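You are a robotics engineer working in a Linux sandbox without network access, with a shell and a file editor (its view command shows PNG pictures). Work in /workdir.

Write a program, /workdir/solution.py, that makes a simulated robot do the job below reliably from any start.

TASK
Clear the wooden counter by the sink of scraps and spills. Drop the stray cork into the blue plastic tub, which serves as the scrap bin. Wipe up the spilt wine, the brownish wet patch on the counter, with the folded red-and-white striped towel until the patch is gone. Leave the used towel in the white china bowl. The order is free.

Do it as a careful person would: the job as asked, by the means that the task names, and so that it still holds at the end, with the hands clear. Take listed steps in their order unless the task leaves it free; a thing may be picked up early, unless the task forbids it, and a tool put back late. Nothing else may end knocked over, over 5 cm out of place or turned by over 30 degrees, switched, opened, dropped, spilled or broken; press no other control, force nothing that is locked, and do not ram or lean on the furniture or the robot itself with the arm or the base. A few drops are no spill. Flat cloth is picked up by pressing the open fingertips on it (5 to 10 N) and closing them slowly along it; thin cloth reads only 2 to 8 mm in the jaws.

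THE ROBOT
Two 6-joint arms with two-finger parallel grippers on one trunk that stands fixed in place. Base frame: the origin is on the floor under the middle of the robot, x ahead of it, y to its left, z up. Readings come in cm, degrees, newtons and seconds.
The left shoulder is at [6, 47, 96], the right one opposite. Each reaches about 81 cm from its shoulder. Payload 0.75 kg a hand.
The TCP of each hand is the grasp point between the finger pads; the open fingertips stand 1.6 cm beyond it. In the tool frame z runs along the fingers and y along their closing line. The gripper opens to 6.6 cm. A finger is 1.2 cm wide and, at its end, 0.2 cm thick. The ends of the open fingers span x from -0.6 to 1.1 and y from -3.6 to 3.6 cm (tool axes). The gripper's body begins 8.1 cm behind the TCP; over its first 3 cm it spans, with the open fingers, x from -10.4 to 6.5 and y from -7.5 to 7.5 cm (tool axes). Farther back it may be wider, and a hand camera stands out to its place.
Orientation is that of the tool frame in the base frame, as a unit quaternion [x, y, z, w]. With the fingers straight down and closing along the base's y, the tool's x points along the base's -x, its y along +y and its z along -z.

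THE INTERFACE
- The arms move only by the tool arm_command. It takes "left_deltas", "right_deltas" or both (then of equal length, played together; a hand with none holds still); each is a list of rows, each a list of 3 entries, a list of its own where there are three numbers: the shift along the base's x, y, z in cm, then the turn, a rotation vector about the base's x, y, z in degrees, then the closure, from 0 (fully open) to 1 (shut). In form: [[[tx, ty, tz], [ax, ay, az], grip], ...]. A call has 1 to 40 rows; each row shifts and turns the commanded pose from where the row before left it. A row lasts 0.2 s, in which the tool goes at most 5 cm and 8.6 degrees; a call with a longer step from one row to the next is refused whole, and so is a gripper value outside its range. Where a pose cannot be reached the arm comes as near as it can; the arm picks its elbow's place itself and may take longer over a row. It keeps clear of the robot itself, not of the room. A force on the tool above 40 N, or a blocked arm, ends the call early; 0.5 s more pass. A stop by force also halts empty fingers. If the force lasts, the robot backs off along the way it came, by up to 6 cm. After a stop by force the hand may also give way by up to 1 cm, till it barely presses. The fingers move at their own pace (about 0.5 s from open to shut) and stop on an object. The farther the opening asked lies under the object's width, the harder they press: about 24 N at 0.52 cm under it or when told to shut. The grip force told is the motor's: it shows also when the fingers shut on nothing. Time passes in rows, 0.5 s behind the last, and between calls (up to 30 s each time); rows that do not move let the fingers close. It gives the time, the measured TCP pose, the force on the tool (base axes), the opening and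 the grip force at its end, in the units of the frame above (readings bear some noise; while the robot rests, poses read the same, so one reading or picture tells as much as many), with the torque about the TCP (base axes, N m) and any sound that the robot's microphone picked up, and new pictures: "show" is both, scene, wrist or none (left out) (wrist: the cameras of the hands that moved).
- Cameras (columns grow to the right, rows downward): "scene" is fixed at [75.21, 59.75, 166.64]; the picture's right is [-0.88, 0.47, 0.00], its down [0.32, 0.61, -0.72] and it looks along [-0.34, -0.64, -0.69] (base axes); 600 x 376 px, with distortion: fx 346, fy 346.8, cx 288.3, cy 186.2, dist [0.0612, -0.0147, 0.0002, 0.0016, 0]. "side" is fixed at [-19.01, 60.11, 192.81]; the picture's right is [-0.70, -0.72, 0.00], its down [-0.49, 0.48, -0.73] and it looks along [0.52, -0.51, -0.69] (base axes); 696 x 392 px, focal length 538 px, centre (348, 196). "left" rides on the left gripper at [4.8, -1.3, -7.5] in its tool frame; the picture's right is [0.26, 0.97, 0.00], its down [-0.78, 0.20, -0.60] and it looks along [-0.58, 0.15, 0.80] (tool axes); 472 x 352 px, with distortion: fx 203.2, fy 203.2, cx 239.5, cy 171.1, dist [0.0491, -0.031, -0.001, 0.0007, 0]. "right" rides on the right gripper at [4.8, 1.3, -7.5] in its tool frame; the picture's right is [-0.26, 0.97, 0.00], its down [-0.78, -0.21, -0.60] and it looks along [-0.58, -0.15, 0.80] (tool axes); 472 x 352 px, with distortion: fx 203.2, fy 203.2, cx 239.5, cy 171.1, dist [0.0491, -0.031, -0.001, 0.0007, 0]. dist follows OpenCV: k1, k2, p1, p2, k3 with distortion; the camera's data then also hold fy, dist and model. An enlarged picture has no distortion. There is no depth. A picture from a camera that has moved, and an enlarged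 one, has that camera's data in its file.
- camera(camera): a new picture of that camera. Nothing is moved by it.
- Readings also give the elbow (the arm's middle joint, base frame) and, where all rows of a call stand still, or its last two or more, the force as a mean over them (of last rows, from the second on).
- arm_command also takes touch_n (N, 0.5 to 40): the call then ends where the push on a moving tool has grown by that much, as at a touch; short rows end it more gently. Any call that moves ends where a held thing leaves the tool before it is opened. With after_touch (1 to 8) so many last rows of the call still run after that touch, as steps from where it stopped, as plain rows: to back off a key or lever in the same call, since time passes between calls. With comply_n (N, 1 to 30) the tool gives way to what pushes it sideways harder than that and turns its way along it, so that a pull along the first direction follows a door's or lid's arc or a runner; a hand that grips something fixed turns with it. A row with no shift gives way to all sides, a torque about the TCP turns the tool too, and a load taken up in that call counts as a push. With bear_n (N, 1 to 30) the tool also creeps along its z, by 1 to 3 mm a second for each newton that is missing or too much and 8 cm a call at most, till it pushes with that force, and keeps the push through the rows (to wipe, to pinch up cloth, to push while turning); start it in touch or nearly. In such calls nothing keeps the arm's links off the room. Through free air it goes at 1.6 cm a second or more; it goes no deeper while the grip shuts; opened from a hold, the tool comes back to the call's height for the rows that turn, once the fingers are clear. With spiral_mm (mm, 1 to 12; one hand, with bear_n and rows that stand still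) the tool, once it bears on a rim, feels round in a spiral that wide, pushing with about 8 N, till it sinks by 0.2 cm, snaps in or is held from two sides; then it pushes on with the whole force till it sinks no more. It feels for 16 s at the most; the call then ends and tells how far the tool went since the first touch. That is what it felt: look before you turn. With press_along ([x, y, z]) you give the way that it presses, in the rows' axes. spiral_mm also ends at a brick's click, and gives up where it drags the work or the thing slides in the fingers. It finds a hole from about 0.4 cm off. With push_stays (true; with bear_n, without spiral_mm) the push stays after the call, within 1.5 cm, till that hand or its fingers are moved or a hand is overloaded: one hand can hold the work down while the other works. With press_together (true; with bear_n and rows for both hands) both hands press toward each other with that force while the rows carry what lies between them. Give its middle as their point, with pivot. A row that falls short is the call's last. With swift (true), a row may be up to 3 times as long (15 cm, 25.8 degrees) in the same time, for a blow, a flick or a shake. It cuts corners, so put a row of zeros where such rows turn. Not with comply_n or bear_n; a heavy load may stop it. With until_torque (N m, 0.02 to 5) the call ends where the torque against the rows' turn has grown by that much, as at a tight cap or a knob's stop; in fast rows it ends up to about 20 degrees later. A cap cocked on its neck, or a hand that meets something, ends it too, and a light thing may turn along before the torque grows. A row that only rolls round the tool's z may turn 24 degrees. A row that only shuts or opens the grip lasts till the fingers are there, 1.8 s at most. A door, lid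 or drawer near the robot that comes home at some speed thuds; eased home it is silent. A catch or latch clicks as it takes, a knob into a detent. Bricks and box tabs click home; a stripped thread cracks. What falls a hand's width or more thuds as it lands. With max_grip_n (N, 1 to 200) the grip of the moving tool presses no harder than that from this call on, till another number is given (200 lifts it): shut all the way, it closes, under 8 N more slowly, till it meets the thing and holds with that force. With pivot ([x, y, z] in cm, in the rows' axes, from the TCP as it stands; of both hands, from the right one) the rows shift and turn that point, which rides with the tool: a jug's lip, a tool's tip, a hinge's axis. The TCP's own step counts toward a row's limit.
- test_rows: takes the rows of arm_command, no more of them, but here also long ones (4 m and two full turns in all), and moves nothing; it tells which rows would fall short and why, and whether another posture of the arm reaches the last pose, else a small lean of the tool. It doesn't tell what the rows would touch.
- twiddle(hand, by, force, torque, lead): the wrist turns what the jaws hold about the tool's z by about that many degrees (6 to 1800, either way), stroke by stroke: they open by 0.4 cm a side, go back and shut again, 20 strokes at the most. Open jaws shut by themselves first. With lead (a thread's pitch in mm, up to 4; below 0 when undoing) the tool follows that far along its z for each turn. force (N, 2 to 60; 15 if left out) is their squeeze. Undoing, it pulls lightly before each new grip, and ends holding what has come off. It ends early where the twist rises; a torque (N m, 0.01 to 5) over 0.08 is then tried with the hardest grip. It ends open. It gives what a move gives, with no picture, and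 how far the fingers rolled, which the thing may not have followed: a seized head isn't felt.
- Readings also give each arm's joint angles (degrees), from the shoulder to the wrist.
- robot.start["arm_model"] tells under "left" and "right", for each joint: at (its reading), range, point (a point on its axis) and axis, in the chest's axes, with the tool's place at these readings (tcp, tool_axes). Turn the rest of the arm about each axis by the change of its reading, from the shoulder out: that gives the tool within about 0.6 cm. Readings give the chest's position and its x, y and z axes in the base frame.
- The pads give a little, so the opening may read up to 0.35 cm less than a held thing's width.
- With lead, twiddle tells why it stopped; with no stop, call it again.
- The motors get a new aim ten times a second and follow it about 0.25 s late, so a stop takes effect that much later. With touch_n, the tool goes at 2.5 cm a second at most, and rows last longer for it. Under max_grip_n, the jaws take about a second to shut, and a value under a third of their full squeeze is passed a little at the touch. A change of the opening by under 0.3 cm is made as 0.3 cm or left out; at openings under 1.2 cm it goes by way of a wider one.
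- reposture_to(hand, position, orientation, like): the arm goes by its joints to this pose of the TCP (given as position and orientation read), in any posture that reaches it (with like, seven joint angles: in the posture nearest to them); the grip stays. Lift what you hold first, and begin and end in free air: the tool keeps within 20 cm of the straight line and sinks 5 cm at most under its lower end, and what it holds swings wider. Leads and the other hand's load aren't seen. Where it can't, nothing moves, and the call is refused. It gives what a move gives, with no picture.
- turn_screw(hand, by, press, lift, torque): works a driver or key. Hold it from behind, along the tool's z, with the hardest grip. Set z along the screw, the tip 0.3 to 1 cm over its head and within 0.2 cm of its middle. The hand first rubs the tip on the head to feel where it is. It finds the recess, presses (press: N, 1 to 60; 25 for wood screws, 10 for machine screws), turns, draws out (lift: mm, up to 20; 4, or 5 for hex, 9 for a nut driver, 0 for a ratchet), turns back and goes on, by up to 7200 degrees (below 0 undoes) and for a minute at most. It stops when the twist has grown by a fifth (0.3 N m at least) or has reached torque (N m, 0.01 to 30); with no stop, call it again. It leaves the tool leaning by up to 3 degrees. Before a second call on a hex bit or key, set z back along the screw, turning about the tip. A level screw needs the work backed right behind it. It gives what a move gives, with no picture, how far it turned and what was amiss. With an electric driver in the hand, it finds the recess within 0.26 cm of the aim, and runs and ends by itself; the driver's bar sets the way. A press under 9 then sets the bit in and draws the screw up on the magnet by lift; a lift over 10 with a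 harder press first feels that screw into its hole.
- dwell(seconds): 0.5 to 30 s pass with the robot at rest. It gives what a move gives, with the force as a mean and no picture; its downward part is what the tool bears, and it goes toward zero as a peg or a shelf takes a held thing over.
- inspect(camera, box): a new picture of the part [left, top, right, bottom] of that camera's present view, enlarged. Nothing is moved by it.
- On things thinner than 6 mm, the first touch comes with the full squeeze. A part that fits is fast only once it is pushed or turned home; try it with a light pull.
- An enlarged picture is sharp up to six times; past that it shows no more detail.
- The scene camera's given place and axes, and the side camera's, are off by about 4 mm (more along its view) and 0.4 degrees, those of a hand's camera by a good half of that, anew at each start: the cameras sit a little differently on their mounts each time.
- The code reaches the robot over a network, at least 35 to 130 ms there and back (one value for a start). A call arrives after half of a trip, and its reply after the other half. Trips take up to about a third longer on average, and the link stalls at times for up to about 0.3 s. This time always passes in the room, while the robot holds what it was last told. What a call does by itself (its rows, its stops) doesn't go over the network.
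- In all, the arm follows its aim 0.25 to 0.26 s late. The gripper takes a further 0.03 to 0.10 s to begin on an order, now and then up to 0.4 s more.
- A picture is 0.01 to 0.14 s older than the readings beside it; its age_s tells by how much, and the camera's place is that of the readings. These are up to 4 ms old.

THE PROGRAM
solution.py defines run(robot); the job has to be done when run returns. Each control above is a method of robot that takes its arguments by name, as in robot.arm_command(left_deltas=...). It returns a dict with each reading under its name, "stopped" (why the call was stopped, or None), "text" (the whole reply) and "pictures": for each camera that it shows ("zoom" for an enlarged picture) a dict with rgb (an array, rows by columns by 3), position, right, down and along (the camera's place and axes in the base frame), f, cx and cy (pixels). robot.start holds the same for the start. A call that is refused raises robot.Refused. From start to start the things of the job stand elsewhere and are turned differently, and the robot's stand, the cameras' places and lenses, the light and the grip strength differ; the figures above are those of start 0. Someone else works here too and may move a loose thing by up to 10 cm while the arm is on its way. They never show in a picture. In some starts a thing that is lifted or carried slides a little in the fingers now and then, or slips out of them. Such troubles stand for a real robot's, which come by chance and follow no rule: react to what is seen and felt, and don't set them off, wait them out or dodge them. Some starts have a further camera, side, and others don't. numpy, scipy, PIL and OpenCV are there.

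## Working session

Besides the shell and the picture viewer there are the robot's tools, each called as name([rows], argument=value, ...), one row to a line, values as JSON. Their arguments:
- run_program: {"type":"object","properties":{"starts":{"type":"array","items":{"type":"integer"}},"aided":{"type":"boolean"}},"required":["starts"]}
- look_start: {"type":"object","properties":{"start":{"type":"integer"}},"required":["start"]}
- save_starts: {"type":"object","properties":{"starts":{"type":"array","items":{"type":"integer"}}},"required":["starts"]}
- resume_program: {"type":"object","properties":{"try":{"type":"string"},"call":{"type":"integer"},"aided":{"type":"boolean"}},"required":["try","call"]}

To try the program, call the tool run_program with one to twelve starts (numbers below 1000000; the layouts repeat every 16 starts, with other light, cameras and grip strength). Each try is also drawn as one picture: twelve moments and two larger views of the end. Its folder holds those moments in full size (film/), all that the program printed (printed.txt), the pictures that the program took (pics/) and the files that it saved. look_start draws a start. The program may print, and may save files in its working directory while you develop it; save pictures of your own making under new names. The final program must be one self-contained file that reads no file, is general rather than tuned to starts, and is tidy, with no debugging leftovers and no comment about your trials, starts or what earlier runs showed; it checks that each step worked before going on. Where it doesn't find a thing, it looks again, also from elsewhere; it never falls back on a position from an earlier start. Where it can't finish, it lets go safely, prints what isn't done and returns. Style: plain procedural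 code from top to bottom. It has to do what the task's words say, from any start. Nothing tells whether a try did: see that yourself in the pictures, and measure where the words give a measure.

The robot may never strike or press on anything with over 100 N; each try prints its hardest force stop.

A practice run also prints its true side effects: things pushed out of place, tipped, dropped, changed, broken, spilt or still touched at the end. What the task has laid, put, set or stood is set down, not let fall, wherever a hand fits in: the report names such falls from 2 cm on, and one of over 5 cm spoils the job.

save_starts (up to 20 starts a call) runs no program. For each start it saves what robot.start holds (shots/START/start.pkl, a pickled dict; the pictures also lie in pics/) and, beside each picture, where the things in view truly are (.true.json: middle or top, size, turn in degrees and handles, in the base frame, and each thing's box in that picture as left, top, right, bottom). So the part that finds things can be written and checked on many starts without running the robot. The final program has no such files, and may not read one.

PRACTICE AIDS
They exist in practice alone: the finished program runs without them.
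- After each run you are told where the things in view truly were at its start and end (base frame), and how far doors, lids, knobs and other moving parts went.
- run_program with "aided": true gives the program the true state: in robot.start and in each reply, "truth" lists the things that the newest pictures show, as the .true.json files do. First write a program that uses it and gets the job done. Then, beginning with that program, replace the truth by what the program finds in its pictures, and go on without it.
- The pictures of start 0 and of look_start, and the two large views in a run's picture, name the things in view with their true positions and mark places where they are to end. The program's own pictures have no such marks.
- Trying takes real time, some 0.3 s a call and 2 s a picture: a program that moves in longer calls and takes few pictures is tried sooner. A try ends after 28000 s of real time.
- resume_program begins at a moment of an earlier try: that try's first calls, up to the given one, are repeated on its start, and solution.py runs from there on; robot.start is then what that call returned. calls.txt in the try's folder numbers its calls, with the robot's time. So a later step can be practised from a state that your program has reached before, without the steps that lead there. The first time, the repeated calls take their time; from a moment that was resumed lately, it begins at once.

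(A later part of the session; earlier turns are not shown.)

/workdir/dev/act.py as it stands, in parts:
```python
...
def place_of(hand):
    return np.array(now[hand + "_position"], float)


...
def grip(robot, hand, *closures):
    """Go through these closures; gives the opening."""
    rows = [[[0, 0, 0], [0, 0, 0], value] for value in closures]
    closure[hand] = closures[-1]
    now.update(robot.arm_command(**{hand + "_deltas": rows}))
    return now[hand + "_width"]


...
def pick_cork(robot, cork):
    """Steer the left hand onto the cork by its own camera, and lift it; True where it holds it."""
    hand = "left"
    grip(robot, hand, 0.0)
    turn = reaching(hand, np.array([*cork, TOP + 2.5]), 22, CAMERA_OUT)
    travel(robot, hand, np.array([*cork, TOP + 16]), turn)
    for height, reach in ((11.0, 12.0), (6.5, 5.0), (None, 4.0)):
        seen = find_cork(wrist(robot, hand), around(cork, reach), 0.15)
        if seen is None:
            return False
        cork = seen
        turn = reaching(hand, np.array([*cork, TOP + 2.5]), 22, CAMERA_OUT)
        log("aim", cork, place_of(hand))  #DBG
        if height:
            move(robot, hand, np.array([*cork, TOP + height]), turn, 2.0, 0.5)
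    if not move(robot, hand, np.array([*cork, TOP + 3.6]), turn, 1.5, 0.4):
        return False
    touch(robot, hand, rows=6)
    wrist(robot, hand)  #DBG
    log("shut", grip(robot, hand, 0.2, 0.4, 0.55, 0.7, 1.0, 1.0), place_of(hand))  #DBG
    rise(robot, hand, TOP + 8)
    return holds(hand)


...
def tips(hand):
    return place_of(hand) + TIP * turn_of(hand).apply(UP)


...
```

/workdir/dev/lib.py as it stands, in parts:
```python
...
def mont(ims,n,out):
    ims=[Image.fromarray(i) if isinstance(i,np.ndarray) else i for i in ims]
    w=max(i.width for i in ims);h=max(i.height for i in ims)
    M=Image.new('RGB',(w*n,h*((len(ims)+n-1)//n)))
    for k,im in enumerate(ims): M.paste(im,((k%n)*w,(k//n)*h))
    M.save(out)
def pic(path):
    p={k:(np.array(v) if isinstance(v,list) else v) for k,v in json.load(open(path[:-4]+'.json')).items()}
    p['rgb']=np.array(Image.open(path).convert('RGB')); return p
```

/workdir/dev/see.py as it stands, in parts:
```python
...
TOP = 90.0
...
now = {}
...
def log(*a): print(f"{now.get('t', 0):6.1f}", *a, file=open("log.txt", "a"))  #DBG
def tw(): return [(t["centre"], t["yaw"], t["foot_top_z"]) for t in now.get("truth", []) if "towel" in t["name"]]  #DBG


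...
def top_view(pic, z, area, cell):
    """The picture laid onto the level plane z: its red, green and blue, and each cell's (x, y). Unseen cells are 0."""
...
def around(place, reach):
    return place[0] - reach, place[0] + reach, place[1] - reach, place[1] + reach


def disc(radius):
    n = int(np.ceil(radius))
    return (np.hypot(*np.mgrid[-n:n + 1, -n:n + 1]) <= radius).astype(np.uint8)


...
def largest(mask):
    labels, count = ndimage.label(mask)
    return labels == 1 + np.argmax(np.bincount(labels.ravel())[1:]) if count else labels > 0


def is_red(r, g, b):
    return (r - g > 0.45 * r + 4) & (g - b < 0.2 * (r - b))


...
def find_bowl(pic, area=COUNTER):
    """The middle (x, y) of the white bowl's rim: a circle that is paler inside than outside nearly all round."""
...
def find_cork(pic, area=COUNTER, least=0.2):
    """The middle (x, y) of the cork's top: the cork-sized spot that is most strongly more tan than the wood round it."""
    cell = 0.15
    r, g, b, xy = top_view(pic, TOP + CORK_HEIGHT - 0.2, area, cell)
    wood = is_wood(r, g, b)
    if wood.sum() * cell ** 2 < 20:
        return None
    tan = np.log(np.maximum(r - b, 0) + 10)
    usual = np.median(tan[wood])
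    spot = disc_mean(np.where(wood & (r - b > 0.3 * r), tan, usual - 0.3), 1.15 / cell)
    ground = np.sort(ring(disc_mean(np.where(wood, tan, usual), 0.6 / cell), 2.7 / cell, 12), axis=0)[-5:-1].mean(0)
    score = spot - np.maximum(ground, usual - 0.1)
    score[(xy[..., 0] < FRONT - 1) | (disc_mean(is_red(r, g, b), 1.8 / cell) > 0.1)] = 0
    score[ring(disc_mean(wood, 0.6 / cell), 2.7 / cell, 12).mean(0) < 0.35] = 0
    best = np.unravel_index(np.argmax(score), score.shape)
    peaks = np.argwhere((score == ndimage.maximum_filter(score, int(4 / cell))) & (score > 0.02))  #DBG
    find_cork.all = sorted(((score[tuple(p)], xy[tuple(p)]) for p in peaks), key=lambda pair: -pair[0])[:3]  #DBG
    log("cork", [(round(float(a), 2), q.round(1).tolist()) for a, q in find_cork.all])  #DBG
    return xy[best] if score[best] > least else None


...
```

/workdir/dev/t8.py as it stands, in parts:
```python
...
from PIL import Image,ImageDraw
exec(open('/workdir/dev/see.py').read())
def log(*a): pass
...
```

```bash
cd /workdir && cat -n dev/act.py | sed -n 300,700p
```

```text
   300	
   301	def lay_by(bowl):
   302	    """A place near the counter's front where the towel lies clear of the bowl and both hands reach it."""
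   303	    return np.array([FRONT + 11.5, -4.0 if bowl is None else np.clip(bowl[1] + 22, -4, 8)])
   304	
   305	
   306	# ---------------------------------------------------------------- the wine
   307	
   308	def clear_of_tub(spot, towel, tub):
   309	    """The spot, shifted until the towel would lie there without touching the tub."""
   310	    spot = np.array(spot, float)
   311	    while tub is not None and cv2.pointPolygonTest((towel["outline"] - towel["middle"] + spot).astype(np.float32),
   312	                                                   (tub[0], tub[1]), True) > -TUB[1][1]:
   313	        spot += 0.5 * (spot - tub[:2]) / np.linalg.norm(spot - tub[:2])
   314	    return spot
   315	
   316	
   317	def still_wet(robot, patch):
   318	    """The cells of the patch that are as wet as before, or that the towel still hides."""
   319	    middle, outline = patch["cells"].mean(0), cv2.convexHull(patch["cells"].astype(np.float32))
   320	    wet, xy = glance(robot, wetness, around(middle, 13))
   321	    wet = xy[cv2.morphologyEx((wet > 0.45 * patch["level"]).astype(np.uint8), cv2.MORPH_OPEN, disc(2)) > 0]
   322	    towel = glance(robot, find_towel, around(middle, 13))
   323	    hidden = [] if towel is None else towel["cells"]
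   324	    return np.array([p for cells, depth in ((wet, -1.0), (hidden, 2.0)) for p in cells
   325	                     if cv2.pointPolygonTest(outline, (p[0], p[1]), True) > depth])
   326	
   327	
   328	def wipe_patch(robot):
   329	    """Rub the towel round over the patch; True once the patch has been seen gone."""
   330	    patch = search(robot, find_patch, SINK_SIDE)
   331	    if patch is None:
   332	        return False
   333	    wet = patch["cells"]
   334	    for _ in range(6):
   335	        bowl = search(robot, find_bowl, BOWL_SIDE, 9)
   336	        towel = locate_towel(robot, bowl)
   337	        if towel is None:
   338	            return False
   339	        tub = search(robot, find_tub, BACK, 9)
   340	        if np.linalg.norm(towel["middle"] - SHOULDER["left"][:2]) > 65:
   341	            slide(robot, "right", towel, [lay_by(bowl) + [0, 2]])
   342	            continue
   343	        middle = (wet.min(0) + wet.max(0)) / 2
   344	        turns = np.radians(np.arange(180, 630, 60))
   345	        rub = [clear_of_tub(middle + 2.5 * np.array([np.cos(a), np.sin(a)]), towel, tub) for a in turns]
   346	        gate = [middle[0] - 9, middle[1] - 4]
   347	        slide(robot, "left", towel, [gate, *rub, gate, lay_by(bowl)])
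   348	        wet = still_wet(robot, patch)
   349	        log("wet left", len(wet) * 0.04)  #DBG
   350	        if len(wet) == 0:
   351	            return True
   352	    return False
   353	
   354	
   355	# ---------------------------------------------------------------- the towel into the bowl
   356	
   357	def measure_margin(robot, towel):
   358	    """Look down at the counter's front with the right hand, from two places if need be, for the towel's margin."""
   359	    closure["right"] = 0.0
   360	    for x, aside, height in ((6, 11, 20), (8, 16, 22)):
   361	        spot = np.array([FRONT + x, towel["middle"][1] - aside, TOP + height])
   362	        travel(robot, "right", spot, Rotation.from_euler("yx", [8, 32], degrees=True) * DOWN)
   363	        margin = find_margin(wrist(robot, "right"), around(towel["middle"], 20))
   364	        if margin is not None:
   365	            return margin
   366	    return None
   367	
   368	
   369	def stand_out(robot, towel, margin):
   370	    """Slide the towel until enough of it stands out over the counter's front; gives the y at which to take it.
   371	
   372	    What stands out may droop, so it is reckoned by how far the towel's rear end has moved."""
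   373	    outline = towel["outline"] - towel["middle"]
   374	    depth, behind = np.ptp(outline[:, 0]), outline[:, 0].max()
   375	    lead = outline[outline[:, 0] < outline[:, 0].min() + 1.0, 1]
   376	    goal = towel["middle"][0] + behind - margin - min(3.6 + 0.17 * max(depth - TOWEL_SIDE, 0), depth / 3.5)
   377	    for _ in range(5):
   378	        rear = towel["outline"][:, 0].max()
   379	        log("stand out", margin, rear, depth, goal, rear - goal, tw())  #DBG
   380	        if abs(rear - goal) < 0.6:
   381	            return towel["middle"][1] + np.clip(0, lead.min(), lead.max())
   382	        towel["middle"][0] = rear - behind + 0.5
   383	        if not slide(robot, "right", towel, [towel["middle"] + [0.92 * (goal - rear), 0]]):
   384	            return None
   385	        towel = glance(robot, find_towel, around(towel["middle"], 22))
   386	        if towel is None:
   387	            return None
   388	    return None
   389	
   390	
   391	def across_front(lean):
   392	    """One finger over the other, leaning ahead by so much."""
   393	    return Rotation.from_euler("zy", [90, -lean], degrees=True) * DOWN
   394	
   395	
   396	def edge_pose(x, y, z):
   397	    """The pose of the right hand that points across the counter's front with its fingertips at this place."""
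   398	    turn = across_front(65)
   399	    return np.array([x, y, z]) - TIP * turn.apply(UP), turn
   400	
   401	
   402	def tips(hand):
   403	    return place_of(hand) + TIP * turn_of(hand).apply(UP)
   404	
   405	
   406	def take_towel(robot, y):
   407	    """Feel for the towel's top and the counter's front, then take the overhanging part by its faces."""
   408	    hand = "right"
   409	    closure[hand] = 1.0
   410	    travel(robot, hand, *edge_pose(FRONT + 2, y, TOP + 10))
   411	    wrist(robot, hand)  #DBG
   412	    move(robot, hand, *edge_pose(FRONT + 4, y, TOP + 4.2), 2.0, 0.6)
   413	    if not touch(robot, hand):
   414	        return False
   415	    top = tips(hand)[2]
   416	    move(robot, hand, *edge_pose(FRONT + 3, y, top + 4), 2.0, 1.0)
   417	    move(robot, hand, *edge_pose(FRONT - 8, y - 12, top + 3))
   418	    move(robot, hand, *edge_pose(FRONT - 3.5, y - 12, top - 3.8), 2.0, 0.6)
   419	    if not touch(robot, hand, np.array([1.0, 0, 0]), 7, 12):
   420	        return False
   421	    front = tips(hand)[0]
   422	    log("felt", top, front)  #DBG
   423	    move(robot, hand, *edge_pose(front - 8, y - 11, top - 3))
   424	    closure[hand] = 0.0
   425	    move(robot, hand, *edge_pose(front - 8, y, top - 2), 2.0, 0.5)
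   426	    wrist(robot, hand)  #DBG
   427	    move(robot, hand, *edge_pose(front - 0.7, y, top - 2), 1.0, 0.4)
   428	    wrist(robot, hand)  #DBG
   429	    move(robot, hand, *edge_pose(front - 0.7, y, top - 0.7), 1.0, 0.4)
   430	    width = grip(robot, hand, 0.2, 0.4, 0.6, 0.8, 1.0, 1.0)
   431	    log("grip", width, tips(hand), tw())  #DBG
   432	    wrist(robot, hand)  #DBG
   433	    move(robot, hand, *edge_pose(front + 3, y, top + 6), 1.5)
   434	    return holds(hand)
   435	
   436	
   437	def fetch_towel(robot, towel, bowl):
   438	    """Take the towel from the counter's front, or bring it a step nearer to that; True where the hand holds it."""
   439	    if np.linalg.norm(towel["middle"] - lay_by(bowl)) < 6:
   440	        margin = measure_margin(robot, towel)
   441	        if margin is not None and margin > -2.5:
   442	            y = stand_out(robot, towel, margin)
   443	            return y is not None and take_towel(robot, y)
   444	    slide(robot, "right", towel, [lay_by(bowl)])
   445	    return False
   446	
   447	
   448	def locate_bowl(robot, before=None):
   449	    """The bowl's middle. The towel or a hand may hide part of its rim, so a small difference from before is ignored."""
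   450	    if before is None:
   451	        return search(robot, find_bowl, BOWL_SIDE, 9)
   452	    bowl = glance(robot, find_bowl, around(before, 23), 9)
   453	    return before if bowl is None or np.linalg.norm(bowl - before) < 3 else bowl
   454	
   455	
   456	def look_into_bowl(robot, bowl):
   457	    """The bowl's middle as the right hand sees it from above, and the towel's cells, reckoned from there."""
   458	    way = outward("right", bowl)
   459	    spot = np.array([*bowl, TOP + 25]) - 9 * way + 2 * np.cross(UP, way)
   460	    closure["right"] = 0.0
   461	    rise(robot, "right", TOP + 19)
   462	    travel(robot, "right", spot, reaching("right", spot))
   463	    pic = wrist(robot, "right")
   464	    seen = find_bowl(pic, around(bowl, 16))
   465	    if seen is None or np.linalg.norm(seen - bowl) > 4:
   466	        seen = bowl
   467	    towel = find_towel(pic, around(bowl, 24), TOP + BOWL_HEIGHT)
   468	    return seen, np.zeros((0, 2)) if towel is None else towel["cells"] - seen
   469	
   470	
   471	def share_inside(cloth):
   472	    return np.mean(np.linalg.norm(cloth, axis=1) < BOWL_RADIUS + 0.3) if len(cloth) else 0.0
   473	
   474	
   475	def lay_in_bowl(robot, bowl, error):
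   476	    """Lift the towel till it hangs free, let its lower edge into the bowl and lay it back against the near side."""
   477	    hand = "right"
   478	    y = place_of(hand)[1]
   479	    move(robot, hand, np.array([FRONT + 11, y, TOP + 16]), across_front(30), 2.0)
   480	    place = np.array([FRONT + 13, (y + bowl[1]) / 2 + 6, TOP + 30])
   481	    move(robot, hand, place, reaching(hand, place, 0, -90), 2.0)
   482	    for out, height, lean in ((1.5, 30, 0), (1.5, 30, 0), (1.5, 23, 0), (-2, 20, 20), (-4.5, 16.5, 38)):
   483	        if not holds(hand):
   484	            return
   485	        if height == 30:
   486	            bowl = locate_bowl(robot, bowl)
   487	        place = np.array([*(bowl + error), TOP + height]) + out * outward(hand, bowl)
   488	        if not move(robot, hand, place, reaching(hand, place, lean, -90), 2.0 if height == 30 else 1.2, 1.2):
   489	            break
   490	    log("release", place_of(hand), now["right_width"], tw())  #DBG
   491	    enlarged(robot, "scene", around(bowl, 14), 12)  #DBG
   492	    grip(robot, hand, 0.6, 0.45, 0.3, 0.3)
   493	    move(robot, hand, place_of(hand) + 4 * UP - 5 * turn_of(hand).apply(UP), stride=1.5)
   494	
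   495	
   496	def tuck_in(robot, bowl, cloth):
   497	    """Stroke what hangs out back over the rim with the shut fingers, and press the towel down in the bowl."""
   498	    hand = "right"
   499	    closure[hand] = 1.0
   500	    side = np.array([*cloth.mean(0), 0])
   501	    side /= np.linalg.norm(side)
   502	    inner, outer = np.percentile(cloth @ side[:2], [3, 98])
   503	    route = [(np.clip(inner + 3, 1.5, 5), 15)]
   504	    if share_inside(cloth) < TUCKED:
   505	        route = [(min(outer + 3, 19 - 6 * max(side[0], 0)), 9), (12, 11.5), (9, 12.3), (route[0][0], 12.3)]
   506	    route = [np.array([*bowl, TOP + height]) + out * side for out, height in route]
   507	    travel(robot, hand, np.array([*route[0][:2], TOP + 20]), reaching(hand, route[0]))
   508	    for place in route:
   509	        if not move(robot, hand, place, reaching(hand, place), 1.2, 0.6):
   510	            return
   511	        log("tuck", place_of(hand), tw())  #DBG
   512	    for _ in range(5):
   513	        before = place_of(hand)[2]
   514	        send(robot, hand, rest(6), bear_n=8, press_along=[0, 0, -1])
   515	        if place_of(hand)[2] > before - 0.25 or place_of(hand)[2] < TOP + 7.5:
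   516	            break
   517	    log("tuck", place_of(hand), tw())  #DBG
   518	    if inner > -1 and share_inside(cloth) < 0.6:
   519	        send(robot, hand, [(-0.5 * side, np.zeros(3))] * 8, bear_n=5, press_along=[0, 0, -1])
   520	        log("tuck", place_of(hand), tw())  #DBG
   521	
   522	
   523	def stow_towel(robot):
   524	    """Lay the towel in the bowl and tuck it in; True once it has been seen to lie inside."""
   525	    bowl, tucks = None, 0
   526	    for _ in range(14):
   527	        bowl = locate_bowl(robot, bowl)
   528	        if bowl is None:
   529	            return False
   530	        seen, cloth = look_into_bowl(robot, bowl)
   531	        log("bowl", bowl, seen, round(share_inside(cloth), 2), tw(), [(t["centre"], t["yaw"]) for t in now.get("truth", []) if "bowl" in t["name"]])  #DBG
   532	        if share_inside(cloth) < 0.2:
   533	            park(robot, "right")
   534	            towel, tucks = locate_towel(robot, bowl), 0
   535	            if towel is None:
   536	                return False
   537	            if fetch_towel(robot, towel, bowl):
   538	                lay_in_bowl(robot, bowl, 0.8 * (seen - bowl))
   539	        elif tucks == 3 or (tucks and share_inside(cloth) >= (TUCKED if tucks == 1 else 0.8)):
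   540	            return share_inside(cloth) >= 0.7
   541	        else:
   542	            tuck_in(robot, (bowl + seen) / 2, cloth)
   543	            tucks += 1
   544	        withdraw(robot, "right")
   545	    return False
   546	
   547	
   548	# ---------------------------------------------------------------- the job
   549	
   550	def run(robot):
   551	    now.update(robot.start)
   552	    jobs = ((bin_cork, "the cork is not in the tub"), (wipe_patch, "the wine is not wiped up"),
   553	            (stow_towel, "the towel is not in the bowl"))
   554	    for hand in PARK:
   555	        park(robot, hand)
   556	    for job, missing in jobs:
   557	        try:
   558	            done = job(robot)
   559	        except robot.Refused as refusal:
   560	            print("Refused:", refusal)
   561	            done = False
   562	        if not done:
   563	            print("Not done:", missing)
   564	        for hand in PARK:
   565	            withdraw(robot, hand)
   566	        log("job", job.__name__, done)  #DBG
   567	    for camera in fixed_cameras(robot): enlarged(robot, camera, (28, 80, -48, 36))  #DBG
```

```bash
cd /workdir && python3 - <<'E'
p='dev/act.py'; s=open(p).read()
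s=s.replace('''    log("shut", grip(robot, hand, 0.2, 0.4, 0.55, 0.7, 1.0, 1.0), place_of(hand))  #DBG
''','''    grip(robot, hand, 0.2, 0.4, 0.55, 0.7, 1.0, 1.0)
    log("shut", now["left_width"], place_of(hand))  #DBG
''')
s=s.replace('''    width = grip(robot, hand, 0.2, 0.4, 0.6, 0.8, 1.0, 1.0)
    log("grip", width, tips(hand), tw())  #DBG
''','''    grip(robot, hand, 0.2, 0.4, 0.6, 0.8, 1.0, 1.0)
    log("grip", now["right_width"], tips(hand), tw())  #DBG
''')
open(p,'w').write(s)
p='dev/see.py'; s=open(p).read()
s=s.replace('"""The middle (x, y) of the cork\'s top: the cork-sized spot that is most strongly more tan than the wood round it."""','"""The middle (x, y) of the cork\'s top: the cork-sized spot that stands out most as tanner than the wood."""')
open(p,'w').write(s)
E
cat dev/see.py dev/act.py | grep -v '#DBG' > solution.py
awk 'length>120 {print FILENAME": "FNR": "length}' solution.py
python3 -c "import solution; print('ok')"; python3 -m pyflakes solution.py 2>&1 | head; grep -n 'grip(robot' solution.py; grep -n 'open(\|truth\|[^.]log(\|tw()' solution.py; md5sum solution.py; cat dev/t8.py
```

```text
ok
python3.13: No module named pyflakes
301:def grip(robot, hand, *closures):
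345:        grip(robot, hand, 0.5, 0.0, 0.0)
402:    grip(robot, hand, 0.0)
416:    grip(robot, hand, 0.2, 0.4, 0.55, 0.7, 1.0, 1.0)
451:    grip(robot, hand, 0.4, 0.2, 0.0, 0.0)
639:    grip(robot, hand, 0.2, 0.4, 0.6, 0.8, 1.0, 1.0)
697:    grip(robot, hand, 0.6, 0.45, 0.3, 0.3)
525ba0c2158c2c86238ee3fc09a07552  solution.py
import re,glob,numpy as np,sys,json
sys.path.insert(0,'/workdir/dev')
from lib import pic,mont
from PIL import Image,ImageDraw
exec(open('/workdir/dev/see.py').read())
def log(*a): pass
ims=[]
for d in sorted(glob.glob(f'/workdir/runs/{sys.argv[1]}_start*')):
    z=sorted(glob.glob(d+'/pics/*_zoom.png')); p0=pic(d+'/pics/000_scene.png')
    Z=[pic(f) for f in z]; Z=[p for p in Z if np.linalg.norm(p['position']-p0['position'])<1]
    P=find_patch(Z[1],SINK_SIDE)
    if P is None: print(d,'no patch'); continue
    c=P['cells'].mean(0); area=around(c,10)
    ok=[p for p in Z[2:] if (top_view(p,TOP,area,1)[0]>0).mean()>0.97]
    last=ok[-1]
    o=[]
    for p in (Z[1],last):
        w,xy=wetness(p,around(c,14)); m=np.linalg.norm(xy-c,axis=-1)<3.5
        o.append(w[m].mean())
        r,g,b,_=top_view(p,TOP,around(c,14),0.2)
        ims.append(Image.fromarray(np.clip(np.dstack([r,g,b])*1.4,0,255).astype(np.uint8)[::-1,::-1]))
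        if p is last: ims.append(Image.fromarray(np.clip(128+w/P['level']*250,0,255).astype(np.uint8)[::-1,::-1]).convert('RGB'))
    print(d.split('start')[1],round(o[0],2),round(o[1],3),end=' | ')
mont(ims,9,'/workdir/dev/m1.png')
```

run_program(starts=[3008,3009,3010,3011,3012,3013,3014,3015,3016,3017,3018,3019], aided=false)

```text
start 3008: the program ran to its end; ended at 244 s after 174 calls; force stops 0; side effects: none; picture: runs/042_start3008/film.png
truly, at the start (base frame, cm): cork middle [55.1, 32.9, 91.3], turned -58.0 degrees; food tub middle [74.5, 21.7, 94.0], turned -111.0 degrees; folded tea towel middle [40.7, 1.2, 90.8], turned -33.0 degrees; china bowl middle [43.7, -25.0, 94.3], turned -90.0 degrees; bagged parcel middle [65.1, -38.3, 98.0], turned -90.0 degrees
truly, at the end (base frame, cm): cork middle [73.3, 21.9, 91.6], turned -117.0 degrees; food tub middle [74.5, 21.7, 94.0], turned -111.0 degrees; folded tea towel middle [41.3, -25.1, 95.7], turned 4.0 degrees; china bowl middle [43.7, -25.0, 94.3], turned -90.0 degrees
truly, parts that move: cold tap turns from 0 (shut) to 90 (open) degrees: 0 at the start, 0 to 0 on the way, 0 at the end

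start 3009: the program ran to its end; ended at 226 s after 156 calls; force stops 0; side effects: none; picture: runs/042_start3009/film.png
truly, at the start (base frame, cm): cork middle [43.0, 13.6, 91.3], turned 167.0 degrees; food tub middle [73.5, 24.6, 94.0], turned 67.0 degrees; folded tea towel middle [38.6, -4.9, 90.8], turned -36.0 degrees; china bowl middle [40.0, -28.4, 94.3], turned -90.0 degrees; bagged parcel middle [61.4, -41.7, 98.0], turned -90.0 degrees
truly, at the end (base frame, cm): cork middle [71.8, 25.1, 91.6], turned -104.0 degrees; food tub middle [73.5, 24.6, 94.0], turned 67.0 degrees; folded tea towel middle [39.3, -28.7, 95.8], turned -34.0 degrees; china bowl middle [40.2, -28.5, 94.3], turned -89.0 degrees
truly, parts that move: cold tap turns from 0 (shut) to 90 (open) degrees: 0 at the start, 0 to 0 on the way, 0 at the end

start 3010: the program ran to its end; ended at 231 s after 160 calls; force stops 0; side effects: none; picture: runs/042_start3010/film.png
truly, at the start (base frame, cm): cork middle [48.6, 29.1, 91.3], turned 110.0 degrees; food tub middle [74.4, 20.4, 94.0], turned 1.0 degrees; folded tea towel middle [37.1, 0.9, 90.8], turned -90.0 degrees; china bowl middle [42.5, -25.0, 94.3], turned -90.0 degrees; bagged parcel middle [63.9, -38.3, 98.0], turned -90.0 degrees
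truly, at the end (base frame, cm): cork middle [73.3, 20.8, 91.6], turned 62.0 degrees; food tub middle [74.4, 20.4, 94.0], turned 1.0 degrees; folded tea towel middle [40.8, -23.4, 95.4], turned -40.0 degrees; china bowl middle [42.5, -25.0, 94.3], turned -90.0 degrees
truly, parts that move: cold tap turns from 0 (shut) to 90 (open) degrees: 0 at the start, 0 to 0 on the way, 0 at the end

start 3011: the program ran to its end; ended at 270 s after 188 calls; force stops 0; side effects: none; picture: runs/042_start3011/film.png
truly, at the start (base frame, cm): cork middle [41.6, 13.6, 91.3], turned -131.0 degrees; food tub middle [69.5, 15.7, 94.0], turned -16.0 degrees; folded tea towel middle [43.1, -8.5, 90.8], turned 93.0 degrees; china bowl middle [40.0, -36.8, 94.3], turned -90.0 degrees
truly, at the end (base frame, cm): cork middle [68.5, 16.4, 91.6], turned -116.0 degrees; food tub middle [69.5, 15.7, 94.0], turned -16.0 degrees; folded tea towel middle [42.7, -37.4, 96.3], turned -98.0 degrees; china bowl middle [40.0, -36.8, 94.3], turned -90.0 degrees
truly, parts that move: cold tap turns from 0 (shut) to 90 (open) degrees: 0 at the start, 0 to 0 on the way, 0 at the end

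start 3012: the program ran to its end; ended at 233 s after 165 calls; force stops 0; side effects: none; picture: runs/042_start3012/film.png
truly, at the start (base frame, cm): cork middle [40.5, 18.3, 91.3], turned 179.0 degrees; food tub middle [70.6, 11.2, 94.0], turned 149.0 degrees; folded tea towel middle [39.3, -7.7, 90.8], turned -95.0 degrees; china bowl middle [41.2, -35.0, 94.3], turned -90.0 degrees
truly, at the end (base frame, cm): cork middle [69.5, 11.7, 91.6], turned -117.0 degrees; food tub middle [70.6, 11.2, 94.0], turned 150.0 degrees; folded tea towel middle [40.0, -36.9, 95.7], turned -81.0 degrees; china bowl middle [41.1, -35.0, 94.3], turned -90.0 degrees
truly, parts that move: cold tap turns from 0 (shut) to 90 (open) degrees: 0 at the start, 0 to 0 on the way, 0 at the end

start 3013: the program ran to its end; ended at 266 s after 190 calls; force stops 0; side effects: none; picture: runs/042_start3013/film.png
truly, at the start (base frame, cm): cork middle [44.7, 7.8, 91.3], turned 88.0 degrees; food tub middle [65.7, 14.1, 94.0], turned 107.0 degrees; folded tea towel middle [42.3, -14.1, 90.8], turned 89.0 degrees; china bowl middle [40.0, -37.0, 94.3], turned -90.0 degrees
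truly, at the end (base frame, cm): cork middle [66.9, 13.0, 91.7], turned 110.0 degrees; food tub middle [65.7, 14.1, 94.0], turned 107.0 degrees; folded tea towel middle [38.4, -36.6, 96.7], turned 116.0 degrees; china bowl middle [40.0, -37.0, 94.3], turned -90.0 degrees
truly, parts that move: cold tap turns from 0 (shut) to 90 (open) degrees: 0 at the start, 0 to 0 on the way, 0 at the end

start 3014: the program ran to its end; ended at 259 s after 170 calls; force stops 0; side effects: none; picture: runs/042_start3014/film.png
truly, at the start (base frame, cm): cork middle [41.0, 24.3, 91.3], turned -104.0 degrees; food tub middle [68.9, 12.3, 94.0], turned -137.0 degrees; folded tea towel middle [44.5, -7.2, 90.8], turned 123.0 degrees; china bowl middle [42.0, -30.0, 94.3], turned -90.0 degrees
truly, at the end (base frame, cm): cork middle [66.8, 13.0, 91.6], turned -126.0 degrees; food tub middle [68.9, 12.3, 94.0], turned -137.0 degrees; folded tea towel middle [40.4, -28.5, 94.8], turned 123.0 degrees; china bowl middle [42.0, -30.0, 94.3], turned -90.0 degrees
truly, parts that move: cold tap turns from 0 (shut) to 90 (open) degrees: 0 at the start, 0 to 0 on the way, 0 at the end

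start 3015: the program ran to its end; ended at 282 s after 189 calls; force stops 0; side effects: none; picture: runs/042_start3015/film.png
truly, at the start (base frame, cm): cork middle [36.1, 20.1, 91.3], turned -48.0 degrees; food tub middle [69.8, 15.5, 94.0], turned 75.0 degrees; folded tea towel middle [38.5, -13.1, 90.8], turned 65.0 degrees; china bowl middle [40.0, -35.8, 94.3], turned -90.0 degrees
truly, at the end (base frame, cm): cork middle [68.2, 15.1, 91.6], turned -168.0 degrees; food tub middle [69.8, 15.5, 94.0], turned 75.0 degrees; folded tea towel middle [40.5, -34.5, 96.3], turned 89.0 degrees; china bowl middle [41.1, -32.7, 94.3], turned -91.0 degrees
truly, parts that move: cold tap turns from 0 (shut) to 90 (open) degrees: 0 at the start, 0 to 0 on the way, 0 at the end

start 3016: the program ran to its end; ended at 249 s after 165 calls; force stops 0; side effects: none; picture: runs/042_start3016/film.png
truly, at the start (base frame, cm): cork middle [38.3, 23.4, 91.3], turned 162.0 degrees; food tub middle [74.7, 18.6, 94.0], turned 133.0 degrees; folded tea towel middle [41.0, -12.2, 90.8], turned 79.0 degrees; china bowl middle [39.1, -35.0, 94.3], turned -90.0 degrees; bagged parcel middle [60.5, -48.3, 98.0], turned -90.0 degrees
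truly, at the end (base frame, cm): cork middle [72.5, 19.0, 91.6], turned -106.0 degrees; food tub middle [74.7, 18.6, 94.0], turned 133.0 degrees; folded tea towel middle [38.8, -35.2, 95.6], turned 115.0 degrees; china bowl middle [39.1, -35.0, 94.3], turned -90.0 degrees
truly, parts that move: cold tap turns from 0 (shut) to 90 (open) degrees: 0 at the start, 0 to 0 on the way, 0 at the end; hot tap turns from 0 (shut) to 90 (open) degrees: 0 at the start, 0 to 0 on the way, 0 at the end

start 3017: the program ran to its end; ended at 243 s after 165 calls; force stops 0; side effects: none; picture: runs/042_start3017/film.png
truly, at the start (base frame, cm): cork middle [51.3, 18.2, 91.3], turned 65.0 degrees; food tub middle [66.2, 20.3, 94.0], turned -26.0 degrees; folded tea towel middle [40.2, -14.4, 90.8], turned 90.0 degrees; china bowl middle [40.0, -38.5, 94.3], turned -90.0 degrees
truly, at the end (base frame, cm): cork middle [67.9, 18.9, 91.6], turned 67.0 degrees; food tub middle [66.2, 20.3, 94.0], turned -26.0 degrees; folded tea towel middle [40.7, -37.5, 95.6], turned 84.0 degrees; china bowl middle [40.0, -38.5, 94.3], turned -90.0 degrees
truly, parts that move: cold tap turns from 0 (shut) to 90 (open) degrees: 0 at the start, 0 to 0 on the way, 0 at the end; hot tap turns from 0 (shut) to 90 (open) degrees: 0 at the start, 0 to 0 on the way, 0 at the end

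start 3018: the program ran to its end; ended at 246 s after 174 calls; force stops 0; side effects: none; picture: runs/042_start3018/film.png
truly, at the start (base frame, cm): cork middle [55.9, 23.9, 91.3], turned -88.0 degrees; food tub middle [67.7, 8.6, 94.0], turned -154.0 degrees; folded tea towel middle [39.7, -6.3, 90.8], turned -57.0 degrees; china bowl middle [40.0, -32.9, 94.3], turned -90.0 degrees
truly, at the end (base frame, cm): cork middle [67.2, 9.2, 91.6], turned -127.0 degrees; food tub middle [67.7, 8.6, 94.0], turned -153.0 degrees; folded tea towel middle [38.2, -31.3, 96.3], turned -30.0 degrees; china bowl middle [39.4, -32.9, 94.3], turned -96.0 degrees
truly, parts that move: cold tap turns from 0 (shut) to 90 (open) degrees: 0 at the start, 0 to 0 on the way, 0 at the end

start 3019: the program ran to its end; ended at 238 s after 164 calls; force stops 0; side effects: none; picture: runs/042_start3019/film.png
truly, at the start (base frame, cm): cork middle [33.7, 8.9, 91.3], turned 117.0 degrees; food tub middle [66.3, 19.9, 94.0], turned 5.0 degrees; folded tea towel middle [39.5, -10.6, 90.8], turned 139.0 degrees; china bowl middle [40.0, -36.9, 94.3], turned -90.0 degrees
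truly, at the end (base frame, cm): cork middle [68.3, 18.5, 91.6], turned -86.0 degrees; food tub middle [66.3, 19.9, 94.0], turned 5.0 degrees; folded tea towel middle [40.1, -37.4, 96.3], turned -178.0 degrees; china bowl middle [40.0, -36.9, 94.3], turned -90.0 degrees
truly, parts that move: cold tap turns from 0 (shut) to 90 (open) degrees: 0 at the start, 0 to 0 on the way, 0 at the end
```

```bash
cd /workdir && md5sum solution.py && for d in runs/042_start*; do echo "$d printed: $(cat $d/printed.txt 2>/dev/null | wc -c)"; done; python3 dev/t8.py 042; ls runs/042_start3008 runs/042_start3008/film
```

```text
525ba0c2158c2c86238ee3fc09a07552  solution.py
runs/042_start3008 printed: 0
runs/042_start3009 printed: 0
runs/042_start3010 printed: 0
runs/042_start3011 printed: 0
runs/042_start3012 printed: 0
runs/042_start3013 printed: 0
runs/042_start3014 printed: 0
runs/042_start3015 printed: 0
runs/042_start3016 printed: 0
runs/042_start3017 printed: 0
runs/042_start3018 printed: 0
runs/042_start3019 printed: 0
3008 0.36 0.006 | 3009 0.35 0.031 | 3010 0.41 0.015 | 3011 0.35 -0.006 | 3012 0.35 0.025 | 3013 0.46 0.031 | 3014 0.31 -0.001 | 3015 0.46 0.024 | 3016 0.32 -0.004 | 3017 0.47 0.031 | 3018 0.3 0.022 | 3019 0.43 0.009 | runs/042_start3008:
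calls.txt
film
film.png
pics
printed.txt
solution.py

runs/042_start3008/film:
00_0s.png
01_17s.png
02_33s.png
03_51s.png
04_70s.png
05_96s.png
06_110s.png
07_129s.png
08_154s.png
09_182s.png
10_214s.png
11_244s.png
```

View /workdir/dev/m1.png

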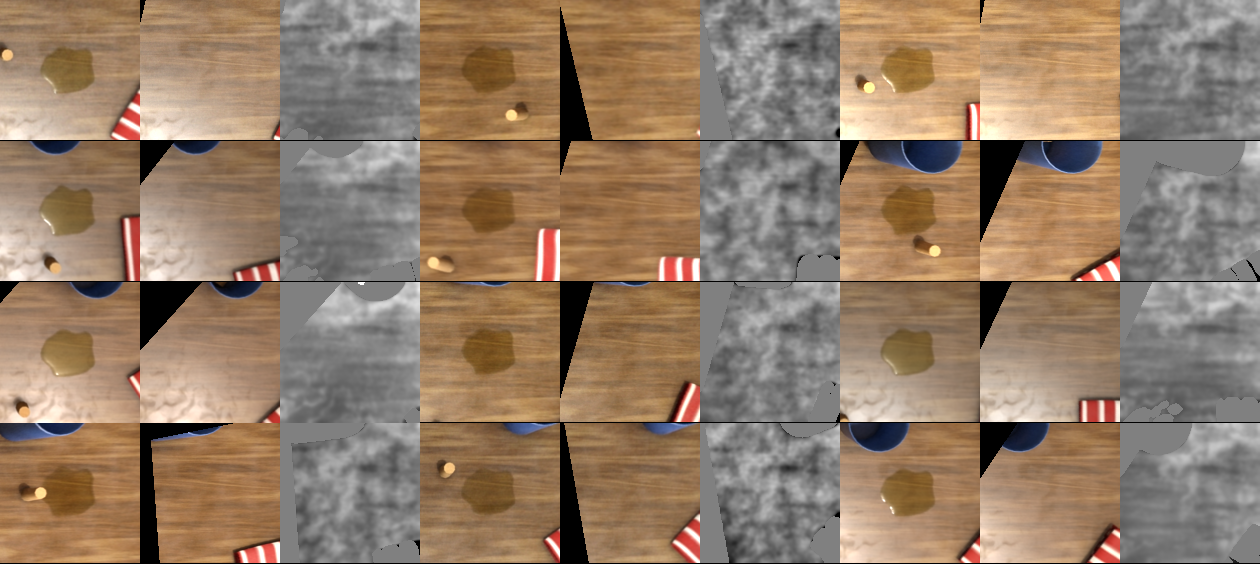

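View /workdir/runs/042_start3015/film.png

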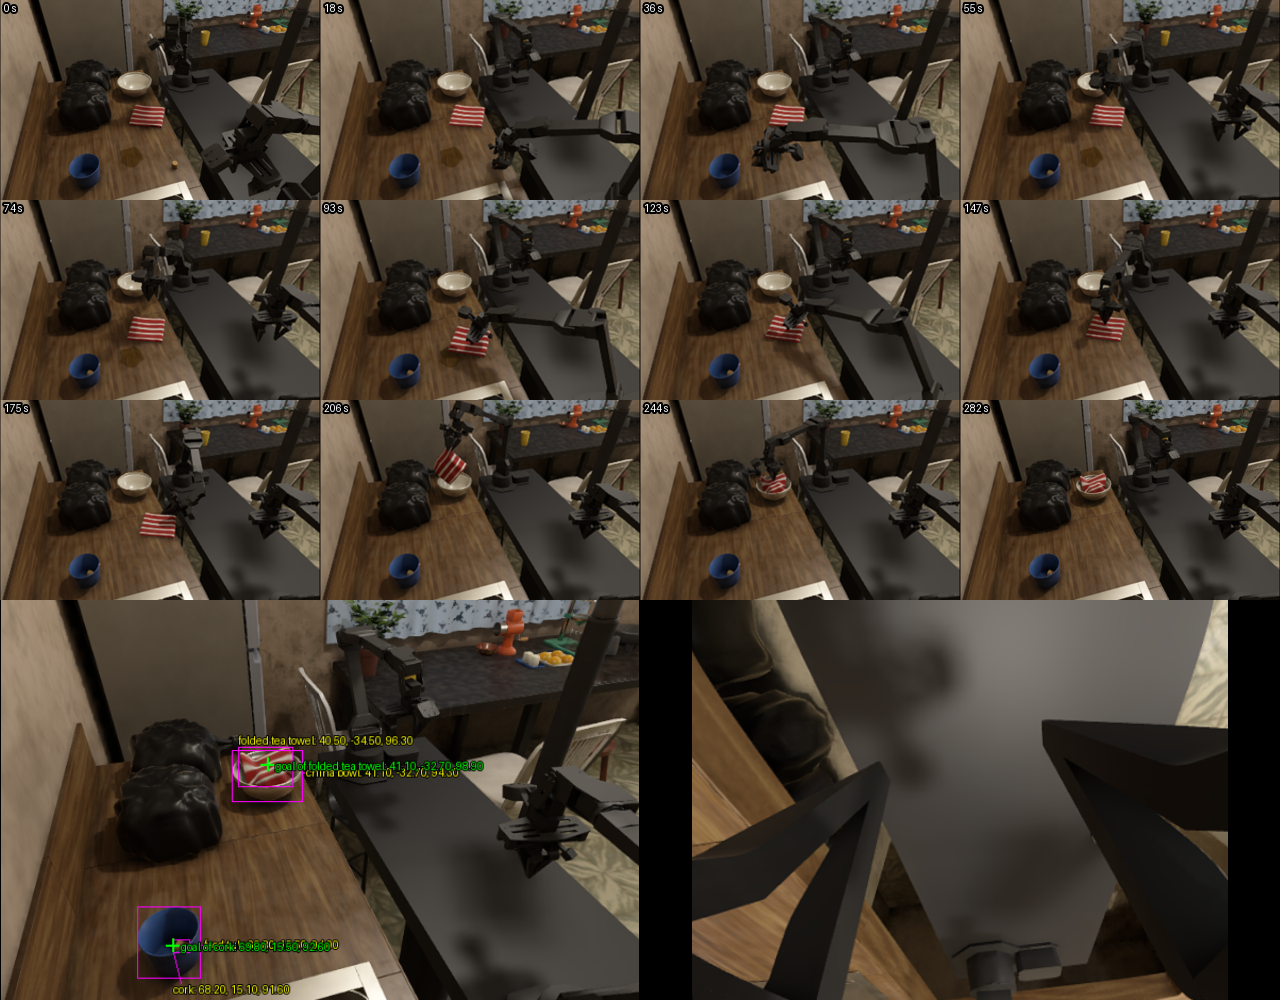

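```bash
cd /workdir && cat > dev/t14.py <<'E'
import glob,sys,numpy as np
sys.path.insert(0,'/workdir/dev')
from lib import pic,mont
from PIL import Image,ImageDraw
exec(open('/workdir/dev/see.py').read())
def log(*a): pass
ims=[]
for d in sorted(glob.glob(f'/workdir/runs/{sys.argv[1]}_start*')):
    z=sorted(glob.glob(d+'/pics/*_zoom.png')); w=sorted(glob.glob(d+'/pics/*_right.png'))
    a=Image.open(w[-1]).convert('RGB').resize((236,176))
    ImageDraw.Draw(a).text((2,2),d.split('start')[1],fill=(255,255,0))
    f=Image.open(sorted(glob.glob(d+'/film/*.png'))[-1]).convert('RGB')
    r=np.asarray(f).astype(float); m=largest(cv2.dilate((is_red(r[...,0],r[...,1],r[...,2])&(np.arange(r.shape[1])[None]<r.shape[1]*0.6)).astype(np.uint8),disc(4)))
    y,x=np.argwhere(m).mean(0)
    ims+= [a,f.crop((int(x-59),int(y-38),int(x+59),int(y+50))).resize((236,176),Image.BICUBIC)]
mont(ims,6,'/workdir/dev/m1.png')
E
python3 dev/t14.py 042; sed -n '120,189p' runs/042_start3015/calls.txt | cut -c1-200
```

```text
120 186.8 s arm_command
121 188.1 s arm_command
122 189.9 s arm_command
123 191.2 s arm_command
124 192.0 s arm_command
125 193.1 s arm_command
126 193.9 s arm_command
127 196.6 s arm_command
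128 198.3 s arm_command
129 200.4 s arm_command
130 202.6 s arm_command
131 202.9 s inspect
132 205.6 s arm_command
133 207.0 s arm_command
134 207.2 s inspect
135 208.0 s arm_command
136 209.6 s arm_command
137 210.8 s arm_command
138 212.1 s arm_command
139 213.3 s arm_command
140 214.4 s arm_command
141 215.8 s arm_command
142 217.7 s arm_command
143 220.1 s arm_command
144 220.2 s inspect
145 221.3 s arm_command
146 222.4 s arm_command
147 225.0 s arm_command
148 225.2 s camera
149 226.7 s arm_command
150 228.7 s arm_command
151 230.0 s arm_command
152 231.2 s arm_command
153 232.2 s arm_command
154 233.3 s arm_command
155 234.1 s arm_command
156 235.4 s arm_command
157 236.2 s arm_command
158 238.1 s arm_command
159 239.9 s arm_command
160 241.8 s arm_command
161 244.0 s arm_command
162 245.3 s arm_command
163 246.7 s arm_command
164 249.7 s arm_command
165 249.8 s inspect
166 250.7 s arm_command
167 251.7 s arm_command
168 254.2 s arm_command
169 254.3 s camera
170 255.8 s arm_command
171 257.9 s arm_command
172 259.1 s arm_command
173 260.4 s arm_command
174 261.4 s arm_command
175 262.5 s arm_command
176 263.4 s arm_command
177 264.6 s arm_command
178 265.6 s arm_command
179 267.5 s arm_command
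180 269.3 s arm_command
181 270.6 s arm_command
182 271.8 s arm_command
183 274.4 s arm_command
184 274.6 s inspect
185 276.0 s arm_command
186 277.0 s arm_command
187 279.6 s arm_command
188 279.7 s camera
189 282.2 s arm_command
```

View /workdir/dev/m1.png

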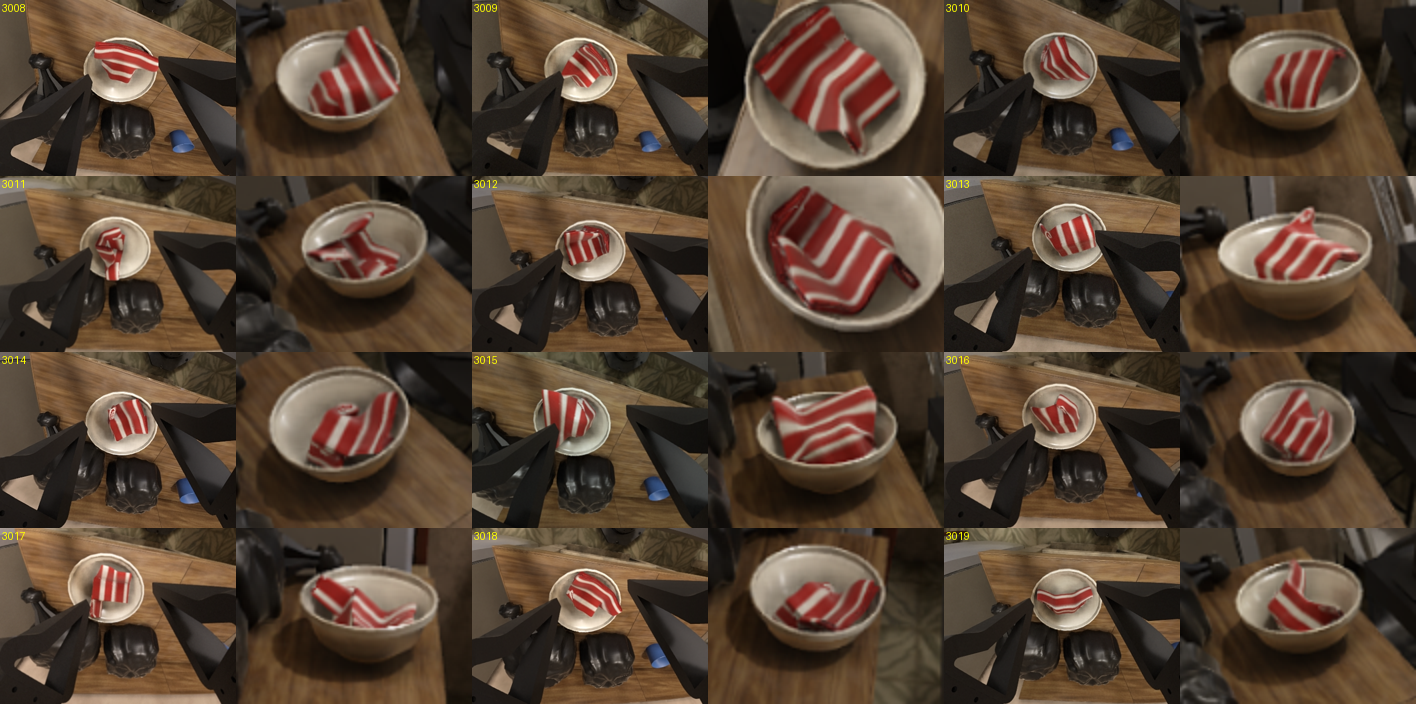

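```bash
cd /workdir && cat > dev/t15.py <<'E'
import glob,sys,numpy as np
sys.path.insert(0,'/workdir/dev')
from lib import pic,mont
exec(open('/workdir/dev/see.py').read())
def log(*a): pass
d=sys.argv[1]; c=np.array([float(v) for v in sys.argv[2:4]])
for f in sorted(glob.glob(d+'/pics/*_zoom.png')):
    p=pic(f)
    if (top_view(p,TOP+8.5,around(c,12),1)[0]>0).mean()>0.95: print(f[-14:],p['position'].round(0),find_bowl(p,around(c,20)))
E
python3 dev/t15.py runs/042_start3015 40 -35; grep -c . runs/042_start3015/calls.txt; grep -n 'inspect\|camera' runs/042_start3015/calls.txt | tail -12
```

```text
s/049_zoom.png [ 60.  75. 166.] [ 39.8 -34.8]
s/050_zoom.png [ 60.  75. 166.] [ 39.8 -34.8]
s/069_zoom.png [ 60.  75. 166.] [ 39.8 -34.8]
s/070_zoom.png [ 60.  75. 166.] [ 39.8 -34.8]
s/105_zoom.png [ 60.  75. 166.] [ 39.8 -34.8]
s/112_zoom.png [ 60.  75. 166.] [ 39.8 -34.8]
s/158_zoom.png [ 60.  75. 166.] [ 40.  -35.2]
s/162_zoom.png [ 60.  75. 166.] [ 39.8 -34.5]
s/173_zoom.png [ 60.  75. 166.] [ 40.  -32.8]
s/196_zoom.png [ 60.  75. 166.] [ 41.  -29.8]
s/217_zoom.png [ 60.  75. 166.] [ 41.  -29.8]
189
91:91 139.3 s inspect
93:93 142.7 s camera
99:99 150.9 s inspect
106:106 162.7 s inspect
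131:131 202.9 s inspect
134:134 207.2 s inspect
144:144 220.2 s inspect
148:148 225.2 s camera
165:165 249.8 s inspect
169:169 254.3 s camera
184:184 274.6 s inspect
188:188 279.7 s camera
```

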